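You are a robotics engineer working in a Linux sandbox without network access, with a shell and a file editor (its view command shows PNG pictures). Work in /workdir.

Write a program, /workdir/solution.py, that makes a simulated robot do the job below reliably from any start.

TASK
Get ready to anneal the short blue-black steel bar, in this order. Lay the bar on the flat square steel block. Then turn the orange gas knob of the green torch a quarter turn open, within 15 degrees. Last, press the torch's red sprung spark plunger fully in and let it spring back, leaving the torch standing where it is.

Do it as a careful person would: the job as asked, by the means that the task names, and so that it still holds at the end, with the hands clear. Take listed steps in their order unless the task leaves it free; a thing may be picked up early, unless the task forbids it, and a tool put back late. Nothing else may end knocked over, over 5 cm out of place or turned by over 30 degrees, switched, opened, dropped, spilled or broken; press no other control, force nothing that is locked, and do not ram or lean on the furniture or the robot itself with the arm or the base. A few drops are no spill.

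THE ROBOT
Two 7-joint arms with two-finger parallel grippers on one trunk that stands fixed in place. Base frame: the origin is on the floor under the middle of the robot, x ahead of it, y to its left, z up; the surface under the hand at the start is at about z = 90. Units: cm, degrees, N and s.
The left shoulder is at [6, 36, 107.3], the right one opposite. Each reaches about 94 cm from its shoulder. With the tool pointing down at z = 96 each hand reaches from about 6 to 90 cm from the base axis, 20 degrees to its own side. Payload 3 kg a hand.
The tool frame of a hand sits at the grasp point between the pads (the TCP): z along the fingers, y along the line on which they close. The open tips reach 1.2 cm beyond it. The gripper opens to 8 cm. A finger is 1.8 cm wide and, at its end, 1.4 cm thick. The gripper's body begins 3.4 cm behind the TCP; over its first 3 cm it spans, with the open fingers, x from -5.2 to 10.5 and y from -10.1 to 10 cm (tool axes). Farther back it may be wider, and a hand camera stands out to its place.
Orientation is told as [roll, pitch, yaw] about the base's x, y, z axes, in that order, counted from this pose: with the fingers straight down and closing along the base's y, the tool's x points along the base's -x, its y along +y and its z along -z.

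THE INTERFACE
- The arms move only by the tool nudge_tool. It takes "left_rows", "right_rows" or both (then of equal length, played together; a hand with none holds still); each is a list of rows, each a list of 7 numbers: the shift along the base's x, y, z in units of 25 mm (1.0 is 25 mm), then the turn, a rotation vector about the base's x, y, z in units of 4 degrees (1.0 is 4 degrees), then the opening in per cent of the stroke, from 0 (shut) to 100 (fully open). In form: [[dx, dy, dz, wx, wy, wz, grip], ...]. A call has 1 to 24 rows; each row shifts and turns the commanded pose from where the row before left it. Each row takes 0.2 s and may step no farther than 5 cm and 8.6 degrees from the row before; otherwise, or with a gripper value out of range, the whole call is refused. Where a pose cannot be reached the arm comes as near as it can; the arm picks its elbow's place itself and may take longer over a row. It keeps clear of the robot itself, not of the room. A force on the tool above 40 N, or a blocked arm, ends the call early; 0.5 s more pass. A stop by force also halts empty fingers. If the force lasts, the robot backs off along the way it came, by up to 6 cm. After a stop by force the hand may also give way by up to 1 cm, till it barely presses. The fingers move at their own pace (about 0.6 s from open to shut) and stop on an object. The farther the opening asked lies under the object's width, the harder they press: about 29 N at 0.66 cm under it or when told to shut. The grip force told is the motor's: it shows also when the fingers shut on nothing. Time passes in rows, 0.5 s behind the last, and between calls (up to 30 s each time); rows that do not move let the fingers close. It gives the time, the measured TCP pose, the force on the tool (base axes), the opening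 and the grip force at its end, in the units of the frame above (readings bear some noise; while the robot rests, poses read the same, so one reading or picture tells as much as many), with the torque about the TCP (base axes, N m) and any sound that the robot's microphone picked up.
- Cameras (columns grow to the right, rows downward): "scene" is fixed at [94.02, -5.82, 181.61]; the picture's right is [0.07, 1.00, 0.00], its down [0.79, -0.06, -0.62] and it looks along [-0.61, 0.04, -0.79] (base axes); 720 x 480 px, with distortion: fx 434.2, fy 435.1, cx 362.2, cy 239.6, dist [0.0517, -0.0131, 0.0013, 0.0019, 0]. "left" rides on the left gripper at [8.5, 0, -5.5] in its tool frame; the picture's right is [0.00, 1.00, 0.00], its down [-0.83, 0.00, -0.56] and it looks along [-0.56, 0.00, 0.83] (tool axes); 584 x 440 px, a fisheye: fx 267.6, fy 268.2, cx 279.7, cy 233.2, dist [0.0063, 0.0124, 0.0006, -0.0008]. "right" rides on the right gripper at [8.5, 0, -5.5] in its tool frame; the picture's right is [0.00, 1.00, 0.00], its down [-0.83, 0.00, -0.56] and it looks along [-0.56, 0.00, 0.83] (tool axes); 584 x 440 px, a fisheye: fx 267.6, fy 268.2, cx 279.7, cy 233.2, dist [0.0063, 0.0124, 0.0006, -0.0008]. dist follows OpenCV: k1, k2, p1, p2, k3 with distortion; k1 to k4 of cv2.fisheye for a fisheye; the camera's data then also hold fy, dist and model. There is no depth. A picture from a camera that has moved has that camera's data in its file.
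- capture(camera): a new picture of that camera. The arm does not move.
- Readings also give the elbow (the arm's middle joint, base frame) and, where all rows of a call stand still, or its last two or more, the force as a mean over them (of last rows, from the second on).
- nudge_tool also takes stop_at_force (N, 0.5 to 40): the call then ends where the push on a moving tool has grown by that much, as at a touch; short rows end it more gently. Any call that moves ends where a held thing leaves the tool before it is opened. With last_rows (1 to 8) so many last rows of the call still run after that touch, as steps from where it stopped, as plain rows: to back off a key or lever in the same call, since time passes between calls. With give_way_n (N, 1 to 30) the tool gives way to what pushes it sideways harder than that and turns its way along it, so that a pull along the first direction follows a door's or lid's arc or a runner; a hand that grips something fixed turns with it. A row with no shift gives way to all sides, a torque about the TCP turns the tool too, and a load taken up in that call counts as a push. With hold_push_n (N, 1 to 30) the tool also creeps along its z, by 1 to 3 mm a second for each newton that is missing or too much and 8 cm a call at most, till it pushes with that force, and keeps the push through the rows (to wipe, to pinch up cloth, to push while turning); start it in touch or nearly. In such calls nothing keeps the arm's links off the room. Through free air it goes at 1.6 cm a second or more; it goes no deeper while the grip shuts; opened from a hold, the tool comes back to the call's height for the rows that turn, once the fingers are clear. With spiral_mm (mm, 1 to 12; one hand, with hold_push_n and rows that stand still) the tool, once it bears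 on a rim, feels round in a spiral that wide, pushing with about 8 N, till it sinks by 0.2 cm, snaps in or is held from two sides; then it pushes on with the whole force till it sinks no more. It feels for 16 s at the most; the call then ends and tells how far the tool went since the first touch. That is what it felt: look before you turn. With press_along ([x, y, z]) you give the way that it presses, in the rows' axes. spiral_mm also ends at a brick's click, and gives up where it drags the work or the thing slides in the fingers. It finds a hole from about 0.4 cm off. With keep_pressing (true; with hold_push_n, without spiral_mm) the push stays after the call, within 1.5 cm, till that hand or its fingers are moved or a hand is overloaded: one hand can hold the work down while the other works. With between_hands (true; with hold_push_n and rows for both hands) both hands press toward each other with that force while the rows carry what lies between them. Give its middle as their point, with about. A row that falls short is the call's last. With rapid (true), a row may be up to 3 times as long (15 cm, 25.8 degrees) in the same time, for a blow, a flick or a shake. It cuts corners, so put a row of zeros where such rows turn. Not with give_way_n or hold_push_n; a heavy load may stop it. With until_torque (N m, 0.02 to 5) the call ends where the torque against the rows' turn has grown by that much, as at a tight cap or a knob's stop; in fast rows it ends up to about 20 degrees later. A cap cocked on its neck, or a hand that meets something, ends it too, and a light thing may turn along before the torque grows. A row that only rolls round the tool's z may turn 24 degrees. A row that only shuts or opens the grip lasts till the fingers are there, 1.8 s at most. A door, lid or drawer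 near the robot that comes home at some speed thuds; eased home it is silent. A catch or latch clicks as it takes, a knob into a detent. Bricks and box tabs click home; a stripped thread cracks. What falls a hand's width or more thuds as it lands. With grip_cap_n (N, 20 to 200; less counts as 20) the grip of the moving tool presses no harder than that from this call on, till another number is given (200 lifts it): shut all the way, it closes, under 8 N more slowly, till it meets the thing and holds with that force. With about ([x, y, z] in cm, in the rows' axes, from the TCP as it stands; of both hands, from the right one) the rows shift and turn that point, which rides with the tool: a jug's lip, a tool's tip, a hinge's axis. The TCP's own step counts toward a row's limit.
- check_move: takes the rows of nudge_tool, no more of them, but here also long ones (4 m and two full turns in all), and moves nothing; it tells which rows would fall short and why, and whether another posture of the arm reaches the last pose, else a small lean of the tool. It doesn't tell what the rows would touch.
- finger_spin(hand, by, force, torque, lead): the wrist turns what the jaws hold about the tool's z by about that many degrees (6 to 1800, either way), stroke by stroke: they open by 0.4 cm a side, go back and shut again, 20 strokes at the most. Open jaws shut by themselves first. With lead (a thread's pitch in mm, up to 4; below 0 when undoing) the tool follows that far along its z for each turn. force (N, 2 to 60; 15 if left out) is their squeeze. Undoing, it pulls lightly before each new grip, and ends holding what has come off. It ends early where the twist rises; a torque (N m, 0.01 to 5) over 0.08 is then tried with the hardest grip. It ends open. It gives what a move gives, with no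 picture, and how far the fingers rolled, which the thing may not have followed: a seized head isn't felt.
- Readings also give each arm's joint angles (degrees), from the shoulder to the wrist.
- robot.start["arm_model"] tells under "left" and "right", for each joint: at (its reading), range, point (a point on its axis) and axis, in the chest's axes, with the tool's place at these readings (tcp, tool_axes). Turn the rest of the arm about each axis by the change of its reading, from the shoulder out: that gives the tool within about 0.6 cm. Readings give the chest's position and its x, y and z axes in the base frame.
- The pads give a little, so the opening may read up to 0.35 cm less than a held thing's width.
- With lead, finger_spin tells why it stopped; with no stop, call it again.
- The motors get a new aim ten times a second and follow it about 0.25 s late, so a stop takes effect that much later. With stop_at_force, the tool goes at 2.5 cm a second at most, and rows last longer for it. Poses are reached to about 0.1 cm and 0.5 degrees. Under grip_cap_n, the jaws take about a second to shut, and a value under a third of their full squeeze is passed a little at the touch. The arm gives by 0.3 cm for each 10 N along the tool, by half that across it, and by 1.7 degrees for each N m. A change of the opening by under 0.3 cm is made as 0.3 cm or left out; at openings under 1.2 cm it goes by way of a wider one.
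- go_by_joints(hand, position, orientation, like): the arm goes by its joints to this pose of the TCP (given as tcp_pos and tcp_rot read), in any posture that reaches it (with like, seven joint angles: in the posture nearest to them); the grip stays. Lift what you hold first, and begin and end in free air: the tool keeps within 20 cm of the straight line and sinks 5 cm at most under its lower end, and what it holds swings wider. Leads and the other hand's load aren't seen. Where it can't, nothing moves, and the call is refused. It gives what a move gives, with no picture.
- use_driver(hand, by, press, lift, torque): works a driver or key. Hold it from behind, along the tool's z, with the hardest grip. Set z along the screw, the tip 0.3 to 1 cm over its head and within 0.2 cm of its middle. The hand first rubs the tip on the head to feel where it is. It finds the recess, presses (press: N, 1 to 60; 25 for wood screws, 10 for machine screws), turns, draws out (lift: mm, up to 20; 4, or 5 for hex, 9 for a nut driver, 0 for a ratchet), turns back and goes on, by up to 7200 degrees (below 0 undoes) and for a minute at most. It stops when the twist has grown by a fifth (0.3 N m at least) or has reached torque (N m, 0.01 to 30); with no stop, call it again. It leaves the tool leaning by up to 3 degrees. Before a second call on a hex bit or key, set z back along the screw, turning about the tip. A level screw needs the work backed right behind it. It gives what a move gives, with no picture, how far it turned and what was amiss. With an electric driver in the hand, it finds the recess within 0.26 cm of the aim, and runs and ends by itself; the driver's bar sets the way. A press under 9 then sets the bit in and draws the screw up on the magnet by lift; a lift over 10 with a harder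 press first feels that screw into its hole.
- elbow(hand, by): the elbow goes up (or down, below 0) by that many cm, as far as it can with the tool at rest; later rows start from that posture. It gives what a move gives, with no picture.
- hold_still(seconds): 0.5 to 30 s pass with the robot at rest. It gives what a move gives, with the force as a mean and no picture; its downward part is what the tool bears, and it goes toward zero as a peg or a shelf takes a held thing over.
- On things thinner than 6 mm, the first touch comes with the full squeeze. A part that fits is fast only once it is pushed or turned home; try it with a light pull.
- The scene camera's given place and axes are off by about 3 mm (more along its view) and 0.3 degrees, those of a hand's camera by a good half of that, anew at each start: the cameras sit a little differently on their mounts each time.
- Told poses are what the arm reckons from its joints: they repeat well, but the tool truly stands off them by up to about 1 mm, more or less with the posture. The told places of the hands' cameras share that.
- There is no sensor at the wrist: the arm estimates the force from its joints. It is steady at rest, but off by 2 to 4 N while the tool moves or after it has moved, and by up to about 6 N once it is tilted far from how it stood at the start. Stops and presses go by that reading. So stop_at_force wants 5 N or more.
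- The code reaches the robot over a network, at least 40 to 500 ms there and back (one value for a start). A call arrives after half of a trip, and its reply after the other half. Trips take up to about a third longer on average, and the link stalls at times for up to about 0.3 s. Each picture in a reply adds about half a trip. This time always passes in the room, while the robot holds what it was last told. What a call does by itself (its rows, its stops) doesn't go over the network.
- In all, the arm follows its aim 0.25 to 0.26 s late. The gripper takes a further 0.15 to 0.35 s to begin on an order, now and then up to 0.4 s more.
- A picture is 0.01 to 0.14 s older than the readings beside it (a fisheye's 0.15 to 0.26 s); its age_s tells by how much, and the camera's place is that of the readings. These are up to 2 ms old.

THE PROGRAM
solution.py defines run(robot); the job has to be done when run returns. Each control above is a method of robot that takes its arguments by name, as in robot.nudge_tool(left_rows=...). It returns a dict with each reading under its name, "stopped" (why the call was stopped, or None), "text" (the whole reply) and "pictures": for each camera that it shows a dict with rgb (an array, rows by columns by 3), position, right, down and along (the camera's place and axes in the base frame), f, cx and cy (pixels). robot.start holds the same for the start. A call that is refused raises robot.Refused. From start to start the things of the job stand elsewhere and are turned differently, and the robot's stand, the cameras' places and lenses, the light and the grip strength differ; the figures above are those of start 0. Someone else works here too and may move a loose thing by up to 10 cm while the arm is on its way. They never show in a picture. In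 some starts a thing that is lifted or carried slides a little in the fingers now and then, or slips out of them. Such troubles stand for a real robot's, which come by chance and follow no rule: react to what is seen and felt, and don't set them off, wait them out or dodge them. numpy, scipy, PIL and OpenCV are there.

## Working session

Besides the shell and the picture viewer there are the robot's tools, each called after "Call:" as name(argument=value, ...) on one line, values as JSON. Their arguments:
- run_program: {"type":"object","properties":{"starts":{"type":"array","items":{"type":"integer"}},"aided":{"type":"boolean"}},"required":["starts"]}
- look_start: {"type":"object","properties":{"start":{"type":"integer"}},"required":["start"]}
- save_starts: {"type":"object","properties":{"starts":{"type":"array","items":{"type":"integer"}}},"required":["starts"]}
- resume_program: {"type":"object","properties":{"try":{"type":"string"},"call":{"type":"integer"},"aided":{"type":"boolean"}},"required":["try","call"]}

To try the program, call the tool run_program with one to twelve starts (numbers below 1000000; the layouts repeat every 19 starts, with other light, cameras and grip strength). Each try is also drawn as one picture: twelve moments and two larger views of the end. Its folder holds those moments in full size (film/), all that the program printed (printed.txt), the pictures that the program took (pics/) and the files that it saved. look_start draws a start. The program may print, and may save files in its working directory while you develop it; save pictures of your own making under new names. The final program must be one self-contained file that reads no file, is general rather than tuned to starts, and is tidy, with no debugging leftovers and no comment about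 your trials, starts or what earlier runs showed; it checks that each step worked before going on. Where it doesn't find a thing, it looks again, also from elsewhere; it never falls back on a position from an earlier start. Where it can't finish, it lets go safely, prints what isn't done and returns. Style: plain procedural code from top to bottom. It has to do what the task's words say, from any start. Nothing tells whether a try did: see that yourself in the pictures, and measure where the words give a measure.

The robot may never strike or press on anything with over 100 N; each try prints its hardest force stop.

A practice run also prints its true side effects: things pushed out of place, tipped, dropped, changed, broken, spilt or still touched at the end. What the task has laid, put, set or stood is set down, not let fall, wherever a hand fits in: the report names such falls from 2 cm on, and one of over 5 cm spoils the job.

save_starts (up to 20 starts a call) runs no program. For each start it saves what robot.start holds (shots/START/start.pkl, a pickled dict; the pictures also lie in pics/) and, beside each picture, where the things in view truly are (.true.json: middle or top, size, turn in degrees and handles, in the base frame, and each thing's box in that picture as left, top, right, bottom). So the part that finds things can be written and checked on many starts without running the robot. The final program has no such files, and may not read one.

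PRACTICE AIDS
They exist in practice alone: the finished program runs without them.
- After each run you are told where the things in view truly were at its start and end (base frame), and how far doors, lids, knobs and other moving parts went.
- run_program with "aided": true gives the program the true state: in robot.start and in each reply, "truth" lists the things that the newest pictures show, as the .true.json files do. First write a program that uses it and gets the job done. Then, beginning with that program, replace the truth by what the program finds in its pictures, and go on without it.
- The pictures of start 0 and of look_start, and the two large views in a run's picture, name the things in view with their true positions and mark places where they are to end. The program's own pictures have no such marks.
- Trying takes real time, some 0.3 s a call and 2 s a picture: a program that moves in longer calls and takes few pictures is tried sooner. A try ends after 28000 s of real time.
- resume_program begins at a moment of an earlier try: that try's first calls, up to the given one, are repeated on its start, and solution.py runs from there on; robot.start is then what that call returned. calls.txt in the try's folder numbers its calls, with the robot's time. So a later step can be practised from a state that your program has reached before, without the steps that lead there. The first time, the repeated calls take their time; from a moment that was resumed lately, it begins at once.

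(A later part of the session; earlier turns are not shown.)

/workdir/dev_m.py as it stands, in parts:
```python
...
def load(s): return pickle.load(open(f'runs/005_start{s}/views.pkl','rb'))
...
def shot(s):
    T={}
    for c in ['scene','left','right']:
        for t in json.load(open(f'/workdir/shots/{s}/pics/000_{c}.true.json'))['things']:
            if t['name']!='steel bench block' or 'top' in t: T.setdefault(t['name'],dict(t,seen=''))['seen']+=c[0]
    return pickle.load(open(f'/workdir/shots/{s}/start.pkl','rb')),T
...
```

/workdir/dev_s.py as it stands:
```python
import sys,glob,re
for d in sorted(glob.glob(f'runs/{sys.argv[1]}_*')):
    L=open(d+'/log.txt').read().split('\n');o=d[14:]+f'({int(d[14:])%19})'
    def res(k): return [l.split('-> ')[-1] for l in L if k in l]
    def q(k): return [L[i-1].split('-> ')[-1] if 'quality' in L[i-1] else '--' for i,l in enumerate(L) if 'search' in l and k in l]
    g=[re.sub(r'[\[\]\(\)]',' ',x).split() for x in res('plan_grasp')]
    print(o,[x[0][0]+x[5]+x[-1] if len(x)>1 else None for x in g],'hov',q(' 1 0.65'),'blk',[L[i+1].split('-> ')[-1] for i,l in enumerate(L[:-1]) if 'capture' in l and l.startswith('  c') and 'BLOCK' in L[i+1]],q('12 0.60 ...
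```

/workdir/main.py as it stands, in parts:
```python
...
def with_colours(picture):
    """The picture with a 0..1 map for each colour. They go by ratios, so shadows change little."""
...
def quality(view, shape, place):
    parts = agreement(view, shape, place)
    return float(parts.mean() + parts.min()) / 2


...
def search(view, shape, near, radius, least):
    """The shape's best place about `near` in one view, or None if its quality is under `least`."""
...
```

Call:
run_program(starts=[1008,1009,1010,1011,1012,1013,1014,1015,1016,1017,1018,1019])

```text
start 1008: the program ran to its end; ended at 117 s after 47 calls; force stops 0; side effects: none; picture: runs/018_start1008/film.png
truly, at the start (base frame, cm): blued steel bar middle [40.3, 8.5, 90.7], turned -100.0 degrees; steel bench block top [65.3, -17.2, 92.0], turned -75.0 degrees; gas knob middle [45.5, -15.0, 105.6], turned to 0.0 degrees (shut 0.0, open 90.0); spark button middle [45.5, -12.3, 102.5], slid to -0.0 (shut 0.0, open 0.5); butane torch middle [45.5, -16.7, 97.2], turned -90.0 degrees; medium doming die middle [61.0, 22.0, 92.6], turned -90.0 degrees
truly, at the end (base frame, cm): blued steel bar middle [65.3, -17.1, 92.7], turned 19.0 degrees; steel bench block top [65.3, -17.2, 92.0], turned -75.0 degrees; gas knob middle [45.6, -15.0, 105.6], turned to 89.5 degrees (shut 0.0, open 90.0); spark button middle [45.6, -12.3, 102.5], slid to -0.0 (shut 0.0, open 0.5)
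truly, parts that move: gas knob turns from 0 (shut) to 90 (open) degrees: 0 at the start, 0 to 89.5 on the way, 89.5 at the end; spark button slides from 0 (shut) to 5 (open) mm: -0 at the start, -0 to 5 on the way, -0 at the end; chain-nose pliers handle turns from 0 (shut) to 28 (open) degrees: 0 at the start, 0 to 0 on the way, 0 at the end
Done.

start 1009: the program ran to its end; ended at 90 s after 45 calls; force stops 0; side effects: none; picture: runs/018_start1009/film.png
truly, at the start (base frame, cm): blued steel bar middle [48.3, 23.7, 90.7], turned 87.0 degrees; steel bench block top [60.0, -5.6, 92.0], turned -168.0 degrees; gas knob middle [45.5, -15.0, 105.6], turned to 0.0 degrees (shut 0.0, open 90.0); spark button middle [45.5, -12.3, 102.5], slid to -0.0 (shut 0.0, open 0.5); butane torch middle [45.5, -16.7, 97.2], turned -90.0 degrees; binding wire spool middle [61.0, -27.5, 92.5], turned -90.0 degrees
truly, at the end (base frame, cm): blued steel bar middle [59.8, -5.6, 92.7], turned -78.0 degrees; steel bench block top [60.0, -5.6, 92.0], turned -168.0 degrees; gas knob middle [45.5, -15.1, 105.6], turned to 88.1 degrees (shut 0.0, open 90.0); spark button middle [45.4, -12.3, 102.5], slid to -0.0 (shut 0.0, open 0.5)
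truly, parts that move: gas knob turns from 0 (shut) to 90 (open) degrees: 0 at the start, 0 to 88.1 on the way, 88.1 at the end; spark button slides from 0 (shut) to 5 (open) mm: -0 at the start, -0 to 5 on the way, -0 at the end; chain-nose pliers handle turns from 0 (shut) to 28 (open) degrees: 0 at the start, 0 to 0 on the way, 0 at the end
Done.

start 1010: the program ran to its end; ended at 94 s after 47 calls; force stops 1, the hardest at 40 N; side effects: none; picture: runs/018_start1010/film.png
truly, at the start (base frame, cm): blued steel bar middle [48.9, 7.9, 90.7], turned -153.0 degrees; steel bench block top [74.4, -3.0, 92.0], turned 64.0 degrees; gas knob middle [50.5, -10.0, 105.6], turned to 0.0 degrees (shut 0.0, open 90.0); spark button middle [50.5, -7.3, 102.5], slid to -0.0 (shut 0.0, open 0.5); butane torch middle [50.5, -11.7, 97.2], turned -90.0 degrees; binding wire spool middle [66.0, -22.5, 92.5], turned -90.0 degrees
truly, at the end (base frame, cm): blued steel bar middle [74.5, -3.1, 92.7], turned -18.0 degrees; steel bench block top [74.4, -3.0, 92.0], turned 64.0 degrees; gas knob middle [50.5, -10.1, 105.6], turned to 89.0 degrees (shut 0.0, open 90.0); spark button middle [50.5, -7.4, 102.5], slid to -0.0 (shut 0.0, open 0.5)
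truly, parts that move: gas knob turns from 0 (shut) to 90 (open) degrees: 0 at the start, 0 to 89 on the way, 89 at the end; spark button slides from 0 (shut) to 5 (open) mm: -0 at the start, -0 to 5 on the way, -0 at the end; chain-nose pliers handle turns from 0 (shut) to 28 (open) degrees: 0 at the start, 0 to 0 on the way, 0 at the end
Done.

start 1011: the program ran to its end; ended at 93 s after 44 calls; force stops 0; side effects: none; picture: runs/018_start1011/film.png
truly, at the start (base frame, cm): blued steel bar middle [28.1, 5.6, 90.7], turned 108.0 degrees; steel bench block top [52.6, -1.9, 92.0], turned -46.0 degrees; gas knob middle [40.5, -5.0, 105.6], turned to 0.0 degrees (shut 0.0, open 90.0); spark button middle [40.5, -2.3, 102.5], slid to -0.0 (shut 0.0, open 0.5); silver ring middle [57.5, -28.7, 90.6], turned -90.0 degrees; silver ring middle [55.5, -30.1, 90.6], turned -90.0 degrees; silver ring middle [56.7, -26.3, 90.6], turned -90.0 degrees; binding wire spool middle [56.0, -17.5, 92.5], turned -90.0 degrees; parts dish middle [55.5, -28.0, 90.9], turned -90.0 degrees; silver ring middle [53.5, -28.7, 90.6], turned -90.0 degrees; silver ring middle [54.3, -26.3, 90.6], turned -90.0 degrees; hand file middle [63.0, -27.5, 91.1], turned -86.0 degrees; pendant blank middle [56.5, -39.0, 90.1], turned -90.0 degrees
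truly, at the end (base frame, cm): blued steel bar middle [52.4, -1.7, 92.7], turned 17.0 degrees; steel bench block top [52.6, -1.9, 92.0], turned -46.0 degrees; gas knob middle [40.5, -5.2, 105.6], turned to 89.3 degrees (shut 0.0, open 90.0); spark button middle [40.6, -2.4, 102.5], slid to -0.0 (shut 0.0, open 0.5); medium ball punch middle [56.0, 51.6, 95.5], turned -90.0 degrees
truly, parts that move: gas knob turns from 0 (shut) to 90 (open) degrees: 0 at the start, 0 to 89.3 on the way, 89.3 at the end; spark button slides from 0 (shut) to 5 (open) mm: -0 at the start, -0 to 5 on the way, -0 at the end; chain-nose pliers handle turns from 0 (shut) to 28 (open) degrees: 0 at the start, 0 to 0 on the way, 0 at the end
Done.

start 1012: the program ran to its end; ended at 103 s after 45 calls; force stops 0; side effects: none; picture: runs/018_start1012/film.png
truly, at the start (base frame, cm): blued steel bar middle [41.4, -2.1, 90.7], turned 88.0 degrees; steel bench block top [62.3, -0.2, 92.0], turned -137.0 degrees; gas knob middle [50.5, -10.0, 105.6], turned to 0.0 degrees (shut 0.0, open 90.0); spark button middle [50.5, -7.3, 102.5], slid to -0.0 (shut 0.0, open 0.5); butane torch middle [50.5, -11.7, 97.2], turned -90.0 degrees
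truly, at the end (base frame, cm): blued steel bar middle [62.0, -0.2, 92.7], turned -33.0 degrees; steel bench block top [62.3, -0.2, 92.0], turned -137.0 degrees; gas knob middle [50.5, -10.3, 105.6], turned to 88.1 degrees (shut 0.0, open 90.0); spark button middle [50.5, -7.6, 102.5], slid to -0.0 (shut 0.0, open 0.5)
truly, parts that move: gas knob turns from 0 (shut) to 90 (open) degrees: 0 at the start, 0 to 88.1 on the way, 88.1 at the end; spark button slides from 0 (shut) to 5 (open) mm: -0 at the start, -0 to 5 on the way, -0 at the end; chain-nose pliers handle turns from 0 (shut) to 28 (open) degrees: 0 at the start, 0 to 0 on the way, 0 at the end
Done.

start 1013: the program ran to its end; ended at 98 s after 46 calls; force stops 0; side effects: none; picture: runs/018_start1013/film.png
truly, at the start (base frame, cm): blued steel bar middle [35.9, 31.4, 90.7], turned 14.0 degrees; steel bench block top [62.6, 13.2, 92.0], turned -150.0 degrees; gas knob middle [45.5, -10.0, 105.6], turned to 0.0 degrees (shut 0.0, open 90.0); spark button middle [45.5, -7.3, 102.5], slid to -0.0 (shut 0.0, open 0.5); butane torch middle [45.5, -11.7, 97.2], turned -90.0 degrees
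truly, at the end (base frame, cm): blued steel bar middle [62.6, 13.2, 92.7], turned 58.0 degrees; steel bench block top [62.6, 13.2, 92.0], turned -150.0 degrees; gas knob middle [45.6, -10.2, 105.6], turned to 87.8 degrees (shut 0.0, open 90.0); spark button middle [45.6, -7.5, 102.5], slid to -0.0 (shut 0.0, open 0.5)
truly, parts that move: gas knob turns from 0 (shut) to 90 (open) degrees: 0 at the start, 0 to 87.8 on the way, 87.8 at the end; spark button slides from 0 (shut) to 5 (open) mm: -0 at the start, -0 to 5 on the way, -0 at the end; chain-nose pliers handle turns from 0 (shut) to 28 (open) degrees: 0 at the start, 0 to 0 on the way, 0 at the end
Done.

start 1014: the program ran to its end; ended at 95 s after 46 calls; force stops 0; side effects: none; picture: runs/018_start1014/film.png
truly, at the start (base frame, cm): blued steel bar middle [49.2, 23.9, 90.7], turned -89.0 degrees; steel bench block top [63.8, 18.6, 92.0], turned 72.0 degrees; gas knob middle [50.5, -5.0, 105.6], turned to 0.0 degrees (shut 0.0, open 90.0); spark button middle [50.5, -2.3, 102.5], slid to -0.0 (shut 0.0, open 0.5); butane torch middle [50.5, -6.7, 97.2], turned -90.0 degrees
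truly, at the end (base frame, cm): blued steel bar middle [64.3, 18.4, 92.7], turned 61.0 degrees; steel bench block top [63.8, 18.6, 92.0], turned 72.0 degrees; gas knob middle [50.5, -5.2, 105.6], turned to 89.0 degrees (shut 0.0, open 90.0); spark button middle [50.6, -2.5, 102.5], slid to -0.0 (shut 0.0, open 0.5)
truly, parts that move: gas knob turns from 0 (shut) to 90 (open) degrees: 0 at the start, 0 to 89 on the way, 89 at the end; spark button slides from 0 (shut) to 5 (open) mm: -0 at the start, -0 to 5 on the way, -0 at the end; chain-nose pliers handle turns from 0 (shut) to 28 (open) degrees: 0 at the start, 0 to 0 on the way, 0 at the end
Done.

start 1015: the program ran to its end; ended at 91 s after 44 calls; force stops 0; side effects: none; picture: runs/018_start1015/film.png
truly, at the start (base frame, cm): blued steel bar middle [29.9, 7.8, 90.7], turned 147.0 degrees; steel bench block top [63.0, -9.9, 92.0], turned 113.0 degrees; gas knob middle [40.5, -10.0, 105.6], turned to 0.0 degrees (shut 0.0, open 90.0); spark button middle [40.5, -7.3, 102.5], slid to -0.0 (shut 0.0, open 0.5)
truly, at the end (base frame, cm): blued steel bar middle [62.9, -9.8, 92.7], turned 41.0 degrees; steel bench block top [63.0, -9.9, 92.0], turned 113.0 degrees; gas knob middle [40.5, -10.2, 105.6], turned to 89.1 degrees (shut 0.0, open 90.0); spark button middle [40.6, -7.4, 102.5], slid to -0.0 (shut 0.0, open 0.5); medium ball punch middle [56.0, 46.6, 95.5], turned -90.0 degrees; small ball punch middle [56.0, 51.8, 95.3], turned -90.0 degrees
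truly, parts that move: gas knob turns from 0 (shut) to 90 (open) degrees: 0 at the start, 0 to 89.4 on the way, 89.1 at the end; spark button slides from 0 (shut) to 5 (open) mm: -0 at the start, -0 to 5 on the way, -0 at the end; chain-nose pliers handle turns from 0 (shut) to 28 (open) degrees: 0 at the start, 0 to 0 on the way, 0 at the end
Done.

start 1016: the program ran to its end; ended at 97 s after 47 calls; force stops 0; side effects: none; picture: runs/018_start1016/film.png
truly, at the start (base frame, cm): blued steel bar middle [46.2, 26.3, 90.7], turned 98.0 degrees; steel bench block top [72.4, 0.5, 92.0], turned 25.0 degrees; gas knob middle [50.5, -5.0, 105.6], turned to 0.0 degrees (shut 0.0, open 90.0); spark button middle [50.5, -2.3, 102.5], slid to -0.0 (shut 0.0, open 0.5); butane torch middle [50.5, -6.7, 97.2], turned -90.0 degrees; medium doming die middle [66.0, 32.0, 92.6], turned -90.0 degrees; medium ball punch middle [66.0, 51.6, 95.5], turned -90.0 degrees; binding wire spool middle [66.0, -17.5, 92.5], turned -90.0 degrees
truly, at the end (base frame, cm): blued steel bar middle [72.5, 0.6, 92.7], turned -156.0 degrees; steel bench block top [72.4, 0.5, 92.0], turned 24.0 degrees; gas knob middle [50.6, -5.1, 105.6], turned to 87.5 degrees (shut 0.0, open 90.0); spark button middle [50.6, -2.3, 102.5], slid to -0.0 (shut 0.0, open 0.5)
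truly, parts that move: gas knob turns from 0 (shut) to 90 (open) degrees: 0 at the start, 0 to 87.5 on the way, 87.5 at the end; spark button slides from 0 (shut) to 5 (open) mm: -0 at the start, -0 to 5 on the way, -0 at the end; chain-nose pliers handle turns from 0 (shut) to 28 (open) degrees: 0 at the start, 0 to 0 on the way, 0 at the end
Done.

start 1017: the program ran to its end; ended at 99 s after 45 calls; force stops 0; side effects: none; picture: runs/018_start1017/film.png
truly, at the start (base frame, cm): blued steel bar middle [41.4, 6.4, 90.7], turned 9.0 degrees; steel bench block top [59.3, 0.2, 92.0], turned 12.0 degrees; gas knob middle [45.5, -10.0, 105.6], turned to 0.0 degrees (shut 0.0, open 90.0); spark button middle [45.5, -7.3, 102.5], slid to -0.0 (shut 0.0, open 0.5); butane torch middle [45.5, -11.7, 97.2], turned -90.0 degrees; binding wire spool middle [61.0, -22.5, 92.5], turned -90.0 degrees; parts dish middle [60.5, -33.0, 90.9], turned -90.0 degrees; hand file middle [68.0, -32.5, 91.1], turned -86.0 degrees
truly, at the end (base frame, cm): blued steel bar middle [59.0, 0.3, 92.7], turned -171.0 degrees; steel bench block top [59.3, 0.2, 92.0], turned 12.0 degrees; gas knob middle [45.5, -10.0, 105.6], turned to 90.0 degrees (shut 0.0, open 90.0); spark button middle [45.6, -7.3, 102.5], slid to -0.0 (shut 0.0, open 0.5)
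truly, parts that move: gas knob turns from 0 (shut) to 90 (open) degrees: 0 at the start, 0 to 90 on the way, 90 at the end; spark button slides from 0 (shut) to 5 (open) mm: -0 at the start, -0 to 5 on the way, -0 at the end; chain-nose pliers handle turns from 0 (shut) to 28 (open) degrees: 0 at the start, 0 to 0 on the way, 0 at the end
Done.

start 1018: the program ran to its end; ended at 95 s after 48 calls; force stops 0; side effects: none; picture: runs/018_start1018/film.png
truly, at the start (base frame, cm): blued steel bar middle [44.4, 17.6, 90.7], turned -138.0 degrees; steel bench block top [72.5, -5.7, 92.0], turned 5.0 degrees; gas knob middle [50.5, -10.0, 105.6], turned to 0.0 degrees (shut 0.0, open 90.0); spark button middle [50.5, -7.3, 102.5], slid to -0.0 (shut 0.0, open 0.5)
truly, at the end (base frame, cm): blued steel bar middle [72.7, -5.7, 92.7], turned -169.0 degrees; steel bench block top [72.5, -5.7, 92.0], turned 5.0 degrees; gas knob middle [50.5, -10.3, 105.6], turned to 88.6 degrees (shut 0.0, open 90.0); spark button middle [50.4, -7.5, 102.5], slid to -0.0 (shut 0.0, open 0.5)
truly, parts that move: gas knob turns from 0 (shut) to 90 (open) degrees: 0 at the start, 0 to 89.2 on the way, 88.6 at the end; spark button slides from 0 (shut) to 5 (open) mm: -0 at the start, -0 to 5 on the way, -0 at the end; chain-nose pliers handle turns from 0 (shut) to 28 (open) degrees: 0 at the start, 0 to 0 on the way, 0 at the end
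Done.

start 1019: the program ran to its end; ended at 91 s after 45 calls; force stops 0; side effects: none; picture: runs/018_start1019/film.png
truly, at the start (base frame, cm): blued steel bar middle [31.0, 26.9, 90.7], turned -78.0 degrees; steel bench block top [54.3, -1.4, 92.0], turned -79.0 degrees; gas knob middle [40.5, -10.0, 105.6], turned to 0.0 degrees (shut 0.0, open 90.0); spark button middle [40.5, -7.3, 102.5], slid to -0.0 (shut 0.0, open 0.5); binding wire spool middle [56.0, -22.5, 92.5], turned -90.0 degrees; butane torch middle [40.5, -11.7, 97.2], turned -90.0 degrees; hand file middle [63.0, -32.5, 91.1], turned -86.0 degrees; silver ring middle [56.7, -31.3, 90.6], turned -90.0 degrees; silver ring middle [54.3, -31.3, 90.6], turned -90.0 degrees; parts dish middle [55.5, -33.0, 90.9], turned -90.0 degrees; silver ring middle [57.5, -33.7, 90.6], turned -90.0 degrees; silver ring middle [53.5, -33.7, 90.6], turned -90.0 degrees; silver ring middle [55.5, -35.1, 90.6], turned -90.0 degrees; steel bench block middle [54.3, -1.4, 91.0], turned -73.0 degrees
truly, at the end (base frame, cm): blued steel bar middle [54.2, -1.5, 92.7], turned -153.0 degrees; steel bench block top [54.3, -1.4, 92.0], turned -79.0 degrees; gas knob middle [40.6, -10.1, 105.6], turned to 89.2 degrees (shut 0.0, open 90.0); spark button middle [40.6, -7.3, 102.5], slid to -0.0 (shut 0.0, open 0.5); medium ball punch middle [56.0, 46.6, 95.5], turned -90.0 degrees; small ball punch middle [56.0, 51.8, 95.3], turned -90.0 degrees
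truly, parts that move: gas knob turns from 0 (shut) to 90 (open) degrees: 0 at the start, 0 to 89.2 on the way, 89.2 at the end; spark button slides from 0 (shut) to 5 (open) mm: -0 at the start, -0 to 5 on the way, -0 at the end; chain-nose pliers handle turns from 0 (shut) to 28 (open) degrees: 0 at the start, 0 to 0 on the way, 0 at the end
Done.
```

```bash
cd /workdir && python dev_s.py 018 | tr -d "'"; grep -v -E "quality|search \(\. (TORCH|BLOCK|BAR) (\(55|.* 2 0\))" runs/018_start1010/log.txt | cut -c1-330 | grep -B6 -A6 "False w"
```

```text
1008(1) [r0.1.50] hov [0.96] blk [0.69] [0.98] laid [0.87] head 0.86 in [0.83] w [5.02] [(True True)] [0, 0, 90, 89] stops []
1009(2) [l0.6.20] hov [1.00] blk [0.70] [0.98] laid [0.95] head 0.87 in [0.85] w [5.04] [(True True)] [0, -1, 88, 88] stops []
1010(3) [l-15.1.50] hov [0.87] blk [0.69] [0.96] laid [0.86] head 0.87 in [1.00] w [5.04] [(True True)] [0, 1, 88, 87] stops [R(t35.1 False w3.78 F[1.8, 0.0, 0.1] stopped in row 1 (left ]
1011(4) [l0.1.50] hov [0.87] blk [0.69] [0.93] laid [0.91] head 0.87 in [1.00] w [5.02] [(True True)] [1, -1, 88, 90] stops []
1012(5) [l-15.6.20] hov [0.99] blk [0.71] [0.99] laid [0.96] head 0.86 in [0.83] w [5.04] [(True True)] [0, -1, 87, 89] stops []
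1013(6) [l0.1.50] hov [0.98] blk [0.70] [0.99] laid [0.95] head 0.87 in [1.00] w [5.02] [(True True)] [-1, -1, 89, 88] stops [R(t30.5 False w1.46 F[0.2, -0.4, 2.5] stopped in row 9 (left]
1014(7) [l0.1.50] hov [0.96] blk [0.69] [0.96] laid [0.94] head 0.87 in [0.83] w [5.0] [(True True)] [-1, -2, 88, 90] stops []
1015(8) [l0.1.50] hov [1.00] blk [0.70] [0.98] laid [0.93] head 0.87 in [0.86] w [5.04] [(True True)] [0, -1, 90, 89] stops []
1016(9) [l0.1.50] hov [0.99] blk [0.70, 0.69] [0.96] laid [0.88] head 0.82 in [0.83] w [5.02] [(True True)] [-1, 1, 87, 88] stops []
1017(10) [l0.1.50] hov [0.94] blk [0.70] [1.00] laid [0.90] head 0.83 in [0.82] w [5.03] [(True True)] [1, 0, 91, 89] stops []
1018(11) [r0.1.50] hov [1.00] blk [0.70] [0.99] laid [0.91] head 0.87 in [0.83] w [5.04] [(True True)] [0, 0, 89, 88] stops [R(t32.5 False w7.99 F[-0.2, -0.6, 0.5] stopped in row 9 (rig]
1019(12) [l0.1.50] hov [0.97] blk [0.70] [0.97] laid [0.96] head 0.83 in [0.83] w [5.03] [(True True)] [1, -1, 90, 89] stops [R(t30.0 False w1.43 F[-0.3, -0.2, 1.4] stopped in row 8 (lef, R(t31.6 False w1.43 F[-0.2, -0.1, 0.9] stopped in row 5 (lef]
  plan_carry (left [  48.86    8.11   95.7  -152.81  -15.      0.  ] [ 74.5   -3.67  90.   339.81] [ 49.93 -10.14  90.   271.74] .)  -> ([ 61.68   2.22  95.7  -85.31 -15.     0.  ] [ 74.5   -3.67  95.7  -17.81 -15.     0.  ])
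  move ( left [ 61.68   2.22  95.7  -85.31 -15.     0.  ] [ 74.5   -3.67  95.7  -17.81 -15.     0.  ]) {'step': 2, 'turn': 6} -> R(t29.6 True w1.47 F[0.6, -0.7, -1.2]  )
  capture 4 left t None
  move ( left [ 74.28  -3.08  95.7  -17.81 -15.     0.  ])  -> R(t30.7 True w1.47 F[1.7, -0.5, -2.0]  )
 carry_bar ( left 1.50 [ 74.5   -3.67  90.   339.81] [ 49.93 -10.14  90.   271.74] .)  -> True
  move ( left [ 74.28  -3.08  93.4  -17.81 -15.     0.  ]) {'step': 0.3, 'stop_at_force': 9} -> R(t33.0 True w1.47 F[1.2, 0.5, 1.3]  )
  move ( left [ 74.28  -3.08  93.4  -17.81 -15.     0.  ]) {'width': 4.47} -> R(t35.1 False w3.78 F[1.8, 0.0, 0.1] stopped in row 1 (left hand): the force on the tool passed its limit at 40 N (the readings are from after the stop); the commanded pose is now the measured one )
 set_down ( left 92.00)  -> True
   move ( left [ 74.24  -2.97 111.   -17.81 -15.     0.  ] [  67.72   -4.04  111.   -120.07   14.      0.  ] [  67.73   -4.04  111.   -120.07   14.      0.  ] [  67.73   -4.04  111.   -120.07   14.      0.  ]) {'width': 8.0} -> R(t41.2 True w7.94 F[2.1, 0.1, 1.1]  )
   capture 5 left t None
  look_down ( left [ 74.5   -3.67  90.   339.81] -90 3)  -> .
  search (. BLOCK [ 74.5   -3.67  90.   339.81] 12 0.60)  -> [ 74.13  -2.82  90.   339.76]
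  search (. other [ 74.13  -2.82  92.   339.76] 10 0.62)  -> [ 74.07  -2.72  92.   167.01]
```

```bash
cd /workdir && for s in 1018 1019 1013; do echo == $s; grep -v -E "quality|search \(\. (TORCH|BLOCK|BAR) (\(55|.* 2 0\))" runs/018_start$s/log.txt | cut -c1-430 | grep -B2 -A2 "False w"; done; grep -h -A1 "'step': 0.3" runs/01[678]*/log.txt | grep -v "^--" | sed -E 's/ +/ /g; s/move \( (.)[a-z]+ \[ ?\S+ \S+ (\S+) \S+ (\S+).*R\(t\S+/\1 \2 \3/' | cut -c1-70 | paste - - | head -40
```

```text
== 1018
  move ( right [72.65 -5.85 95.7  11.54  0.    0.  ])  -> R(t29.8 True w7.99 F[-0.2, -0.9, 0.6]  )
 carry_bar ( right 1.50 [72.47 -5.42 90.   10.94] [ 50.76  -9.81  90.   267.76] .)  -> True
  move ( right [72.65 -5.85 93.4  11.54  0.    0.  ]) {'step': 0.3, 'stop_at_force': 9} -> R(t32.5 False w7.99 F[-0.2, -0.6, 0.5] stopped in row 9 (right hand): the force on the tool changed by as much as was asked; the commanded pose now lies on the row's line, as far along as the tool got )
  move ( right [72.65 -5.85 93.4  11.54  0.    0.  ]) {'step': 0.3, 'stop_at_force': 12} -> R(t33.6 True w7.99 F[-0.5, -0.4, 0.6]  )
  move ( right [72.65 -5.85 93.4  11.54  0.    0.  ]) {'width': 4.48} -> R(t36.3 True w7.99 F[-0.7, -0.3, 0.7]  )
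== 1019
  move ( left [  54.39   -1.45   95.7  -153.      0.      0.  ])  -> R(t27.7 True w1.43 F[-0.1, 0.3, 0.5]  )
 carry_bar ( left 1.50 [ 55.09  -1.51  90.   197.63] [ 41.8  -10.14  90.   264.14] .)  -> True
  move ( left [  54.39   -1.45   93.4  -153.      0.      0.  ]) {'step': 0.3, 'stop_at_force': 9} -> R(t30.0 False w1.43 F[-0.3, -0.2, 1.4] stopped in row 8 (left hand): the force on the tool changed by as much as was asked; the commanded pose now lies on the row's line, as far along as the tool got )
  move ( left [  54.39   -1.45   93.4  -153.      0.      0.  ]) {'step': 0.3, 'stop_at_force': 12} -> R(t31.6 False w1.43 F[-0.2, -0.1, 0.9] stopped in row 5 (left hand): the force on the tool changed by as much as was asked; the commanded pose now lies on the row's line, as far along as the tool got )
  move ( left [  54.44   -1.36   94.34 -153.      0.      0.  ]) {'width': 4.43} -> R(t34.1 True w4.43 F[-0.3, -0.2, 0.6]  )
 set_down ( left 92.00)  -> True
== 1013
  move ( left [62.37 12.79 95.7  58.34  0.    0.  ])  -> R(t27.6 True w1.46 F[-0.4, 1.1, -0.4]  )
 carry_bar ( left 1.50 [ 62.43  13.22  90.   305.87] [ 45.15 -10.19  90.   268.31] .)  -> True
  move ( left [62.37 12.79 93.4  58.34  0.    0.  ]) {'step': 0.3, 'stop_at_force': 9} -> R(t30.5 False w1.46 F[0.2, -0.4, 2.5] stopped in row 9 (left hand): the force on the tool changed by as much as was asked; the commanded pose now lies on the row's line, as far along as the tool got )
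  move ( left [62.37 12.79 93.4  58.34  0.    0.  ]) {'step': 0.3, 'stop_at_force': 12} -> R(t31.8 True w1.46 F[3.0, -0.1, 8.4]  )
  move ( left [62.37 12.79 93.4  58.34  0.    0.  ]) {'width': 4.46} -> R(t35.1 True w4.46 F[1.2, -0.5, 1.9]  )
 l 93.4 0. True w1.46 F[-0.7, -0.6, 5.2] )	 l 93.4 0. True w4.46 F[-0.4, -1.3, 3.1] )
 l 93.4 -15. True w6.16 F[-1.7, 3.3, 0.3] )	 l 93.4 -15. True w7.96 F[-1.5, 3.1, 0.3] )
 r 93.4 0. True w8.01 F[-0.6, 0.6, 1.6] )	 r 93.4 0. True w8.01 F[-0.6, 0.6, 1.6] )
 l 93.4 0. True w1.5 F[-1.0, -1.7, 3.1] )	 l 93.4 0. True w4.5 F[-0.4, -1.4, 2.4] )
 l 93.4 -15. True w1.48 F[0.6, 1.0, 5.1] )	 l 93.4 -15. True w4.5 F[0.9, 1.0, 3.2] )
 l 93.4 0. True w1.48 F[1.4, -0.3, 0.2] )	 l 93.4 0. True w4.49 F[0.8, -0.7, 0.7] )
 r 93.4 0. True w8.0 F[-1.8, -0.6, 1.1] )	 r 93.4 0. True w8.0 F[-1.8, -0.6, 1.0] )
 l 93.4 0. True w6.16 F[0.8, 0.5, 3.5] )	 l 93.4 0. True w7.96 F[1.4, 0.5, 0.8] )
 l 93.4 0. True w1.46 F[-1.0, 0.1, 8.8] )	 l 93.4 0. True w4.47 F[-0.2, -1.7, 2.7] )
 l 93.4 0. True w1.49 F[-0.7, 0.3, 3.4] )	 l 93.4 0. True w4.49 F[-0.5, 0.4, 2.7] )
 l 93.4 0. True w1.5 F[-0.2, 0.3, 0.0] )	 l 93.4 0. True w4.5 F[-0.1, 0.5, 1.0] )
 l 93.4 0. True w1.5 F[1.1, -1.5, 0.2] )	 l 93.4 0. True w4.51 F[1.2, -0.9, -2.0] )
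 l 93.4 0. True w1.46 F[0.9, 0.6, 5.0] )	 l 93.4 0. True w4.47 F[1.6, 0.5, 2.8] )
 l 93.4 0. True w6.16 F[-0.8, 1.4, -0.3] )	 l 93.4 0. True w7.96 F[-0.8, 1.4, 0.8] )
 l 93.4 0. False w1.47 F[-0.4, 0.6, 0.3] stopped in row 9 (left hand):	 l 93.4 0. False w1.47 F[-0.1, 0.9, 0.4] stopped in row 3 (left hand):
 l 93.96 0. True w4.49 F[-0.5, 0.8, 0.0] )	 l 93.4 0. True w1.48 F[0.8, 0.0, 1.7] )
 l 93.4 0. True w4.49 F[0.8, -0.1, -0.1] )	 l 93.4 0. True w1.48 F[0.0, 0.1, 1.1] )
 l 93.4 0. True w4.49 F[0.7, -0.3, 1.3] )	 l 93.4 0. True w6.14 F[-0.4, 2.6, 6.1] )
 l 93.4 0. True w7.94 F[0.0, 2.0, 2.8] )	 r 93.4 0. True w7.99 F[0.7, 0.7, 0.1] )
 r 93.4 0. True w7.99 F[0.7, 0.5, 0.0] )	 l 93.4 0. True w6.14 F[0.3, 1.4, 1.9] )
 l 93.4 0. True w8.0 F[1.8, 1.1, -0.4] )	 l 93.4 -15. True w1.47 F[1.2, 0.5, 1.3] )
 l 93.4 -15. False w3.78 F[1.8, 0.0, 0.1] stopped in row 1 (left hand)	 l 93.4 0. True w1.49 F[0.0, 1.7, 0.9] )
 l 93.4 0. True w4.5 F[-0.4, 2.0, 1.0] )	 l 93.4 -15. True w6.17 F[1.1, -0.6, 2.3] )
 l 93.4 -15. True w7.97 F[-0.2, 0.7, 0.9] )	 l 93.4 0. False w1.46 F[0.2, -0.4, 2.5] stopped in row 9 (left hand):
 l 93.4 0. True w1.46 F[3.0, -0.1, 8.4] )	 l 93.4 0. True w4.46 F[1.2, -0.5, 1.9] )
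 l 93.4 0. True w1.48 F[0.4, 0.8, 3.4] )	 l 93.4 0. True w4.48 F[-0.3, 2.1, 1.9] )
 l 93.4 0. True w1.48 F[0.6, -0.6, 3.9] )	 l 93.4 0. True w4.48 F[0.5, -0.7, 0.6] )
 l 93.4 0. True w1.48 F[0.0, -1.0, 3.8] )	 l 93.4 0. True w4.48 F[-0.6, -0.3, -0.4] )
 l 93.4 0. True w1.48 F[0.3, 0.6, 1.0] )	 l 93.4 0. True w4.48 F[-0.2, 0.7, 0.6] )
 r 93.4 0. False w7.99 F[-0.2, -0.6, 0.5] stopped in row 9 (right hand	 r 93.4 0. True w7.99 F[-0.5, -0.4, 0.6] )
 r 93.4 0. True w7.99 F[-0.7, -0.3, 0.7] )	 l 93.4 0. False w1.43 F[-0.3, -0.2, 1.4] stopped in row 8 (left hand)
 l 93.4 0. False w1.43 F[-0.2, -0.1, 0.9] stopped in row 5 (left hand)	 l 94.34 0. True w4.43 F[-0.3, -0.2, 0.6] )
```

```bash
cd /workdir && cat > dev_f.py <<'E'
# per-view errors of the first survey
from dev_m import *
import main as M,re
from multiprocessing import Pool
def f(d):
    try: V=pickle.load(open(d+'/views.pkl','rb'))
    except Exception: return ''
    s=int(d[14:]);T=shot(s%19)[1];vs=[M.with_colours(v[1]) for v in V[:3]];o=str(s)
    for n,k,sh in (('gas knob','centre',M.TORCH),('steel bench block','top',M.BLOCK)):
        if n not in T: continue
        t=np.array(T[n][k]);o+=' | '
        for v in vs:
            p=M.search(v,sh,[*t[:2],90],2,0)
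            o+=' --' if p is None else ' (%.1f %.1f q%.2f)'%(*(p[:2]-t[:2]),M.quality(v,sh,p))
    return o
print('\n'.join(Pool(6).map(f,sorted(glob.glob('runs/01[78]_*')))))
E
python dev_f.py
```

```text
381 |  (-0.0 -0.5 q0.75) (-0.5 -0.1 q0.70) (0.2 0.4 q0.95) |  (-0.1 0.1 q0.81) (-0.6 -0.4 q0.82) (-0.1 0.7 q0.98)
383 |  (-0.6 0.1 q0.70) (-0.2 -0.3 q0.66) (0.0 0.4 q0.81) |  (-0.6 0.0 q0.82) (-0.3 -0.8 q0.78) (0.0 0.3 q0.94)
384 |  (-0.7 0.0 q0.71) (0.3 0.4 q0.65) (-1.4 -1.0 q0.81) |  (-0.5 -0.3 q0.89) (-0.1 -0.6 q0.79) (-0.8 -0.7 q0.95)
386 |  (-0.2 0.1 q0.74) (-0.2 0.0 q0.70) (0.3 -0.4 q0.85) |  (-0.2 -0.1 q0.95) (-0.3 -0.3 q0.89) (0.5 -0.3 q0.94)
387 |  (-0.3 0.4 q0.72) (0.1 0.2 q0.65) (0.1 -0.3 q0.84) |  (-0.2 0.0 q0.87) (-0.3 -0.4 q0.64) (-0.4 -0.1 q0.97)
388 |  (0.1 -0.5 q0.89) (0.3 -0.1 q0.66) (0.3 0.3 q0.85) |  (-0.0 -0.5 q0.76) (-0.2 -0.6 q0.79) (0.4 0.4 q0.92)
389 |  (-0.7 0.2 q0.74) (0.1 -0.2 q0.67) (-0.8 -0.8 q0.83) |  (-0.8 0.2 q0.90) (-0.7 -0.7 q0.77) (-0.2 -0.2 q0.98)
390 |  (-0.4 -0.2 q0.75) (-0.4 0.3 q0.67) (-0.1 0.3 q0.89) |  (-0.3 -0.2 q0.90) (-0.4 -0.3 q0.60) (-0.2 0.4 q0.96)
392 |  (0.2 0.4 q0.82) (-0.2 -0.3 q0.66) (0.2 -0.4 q0.88) |  (-0.2 -0.0 q0.91) (-0.3 -0.4 q0.85) (0.2 -0.2 q0.95)
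394 |  (-0.3 0.1 q0.79) (0.4 0.1 q0.64) (0.9 0.9 q0.89) |  (0.0 -0.0 q0.91) (-0.3 -0.6 q0.73) (0.5 0.9 q0.97)
397 |  (-0.5 0.2 q0.76) (-0.1 -0.1 q0.65) (0.4 -0.2 q0.56) |  (-0.3 0.0 q0.94) (-0.2 -0.4 q0.61) (-0.0 -0.5 q0.82)
398 |  (0.4 0.4 q0.83) (-0.1 -0.6 q0.67) (-0.6 -0.1 q0.82) |  (0.1 0.2 q0.92) (-0.3 -0.4 q0.75) (-0.5 0.5 q0.91)
1008 |  (0.1 0.5 q0.72) (-0.1 -0.2 q0.72) (0.6 0.0 q0.75) |  (-0.3 0.2 q0.82) (-0.2 -0.4 q0.86) (0.2 -0.1 q0.94)
1009 |  (-0.4 -0.6 q0.73) (-0.4 0.1 q0.69) (0.0 -0.4 q0.85) |  (-0.3 -0.1 q0.89) (-0.3 -0.1 q0.71) (-0.3 -0.2 q0.97)
1010 |  (-0.6 -0.1 q0.74) (0.2 -0.2 q0.67) (0.6 -0.6 q0.75) |  (-1.1 0.1 q0.81) (-0.5 -0.9 q0.67) (0.1 -0.7 q0.92)
1011 |  (-0.4 0.4 q0.74) (0.5 -0.6 q0.66) (0.6 -0.3 q0.91) |  (-0.2 -0.0 q0.93) (-0.2 -1.0 q0.82) (0.1 -0.2 q0.97)
1012 |  (-0.1 -0.3 q0.74) (-0.4 0.1 q0.62) (0.6 -0.4 q0.82) |  (-0.0 -0.4 q0.94) (-0.8 -0.1 q0.63) (0.2 -0.3 q0.96)
1013 |  (-0.4 -0.2 q0.79) (0.0 0.2 q0.67) (-0.4 0.1 q0.85) |  (-0.5 -0.4 q0.96) (0.1 -0.3 q0.81) (-0.2 0.0 q0.97)
1014 |  (-0.3 0.1 q0.74) (0.1 0.2 q0.65) (-0.2 0.5 q0.72) |  (-0.2 -0.2 q0.90) (-0.4 -0.6 q0.72) (-0.2 -0.0 q0.94)
1015 |  (-0.3 -0.1 q0.78) (-0.1 -0.6 q0.66) (0.5 -0.1 q0.86) |  (-0.4 -0.2 q0.84) (-0.3 -0.6 q0.77) (0.1 -0.1 q0.95)
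1016 |  (-0.5 0.0 q0.70) (-0.0 -0.1 q0.70) (0.5 -1.0 q0.72) |  (-0.2 -0.1 q0.90) (-0.7 -0.5 q0.68) (0.7 -0.9 q0.95)
1017 |  (0.1 -0.1 q0.80) (-0.5 0.2 q0.68) (-0.4 0.2 q0.78) |  (-0.4 -0.2 q0.77) (-0.4 -0.3 q0.67) (-0.8 0.1 q0.95)
1018 |  (-0.1 0.3 q0.70) (-0.2 -0.1 q0.63) (0.3 0.2 q0.80) |  (0.0 0.2 q0.80) (-0.4 -0.7 q0.78) (-0.0 0.3 q0.96)
1019 |  (-0.1 0.1 q0.79) (0.5 0.3 q0.67) (1.3 -0.1 q0.84) |  (-0.3 -0.2 q0.94) (-0.1 -0.2 q0.81) (0.8 -0.1 q0.95)
```

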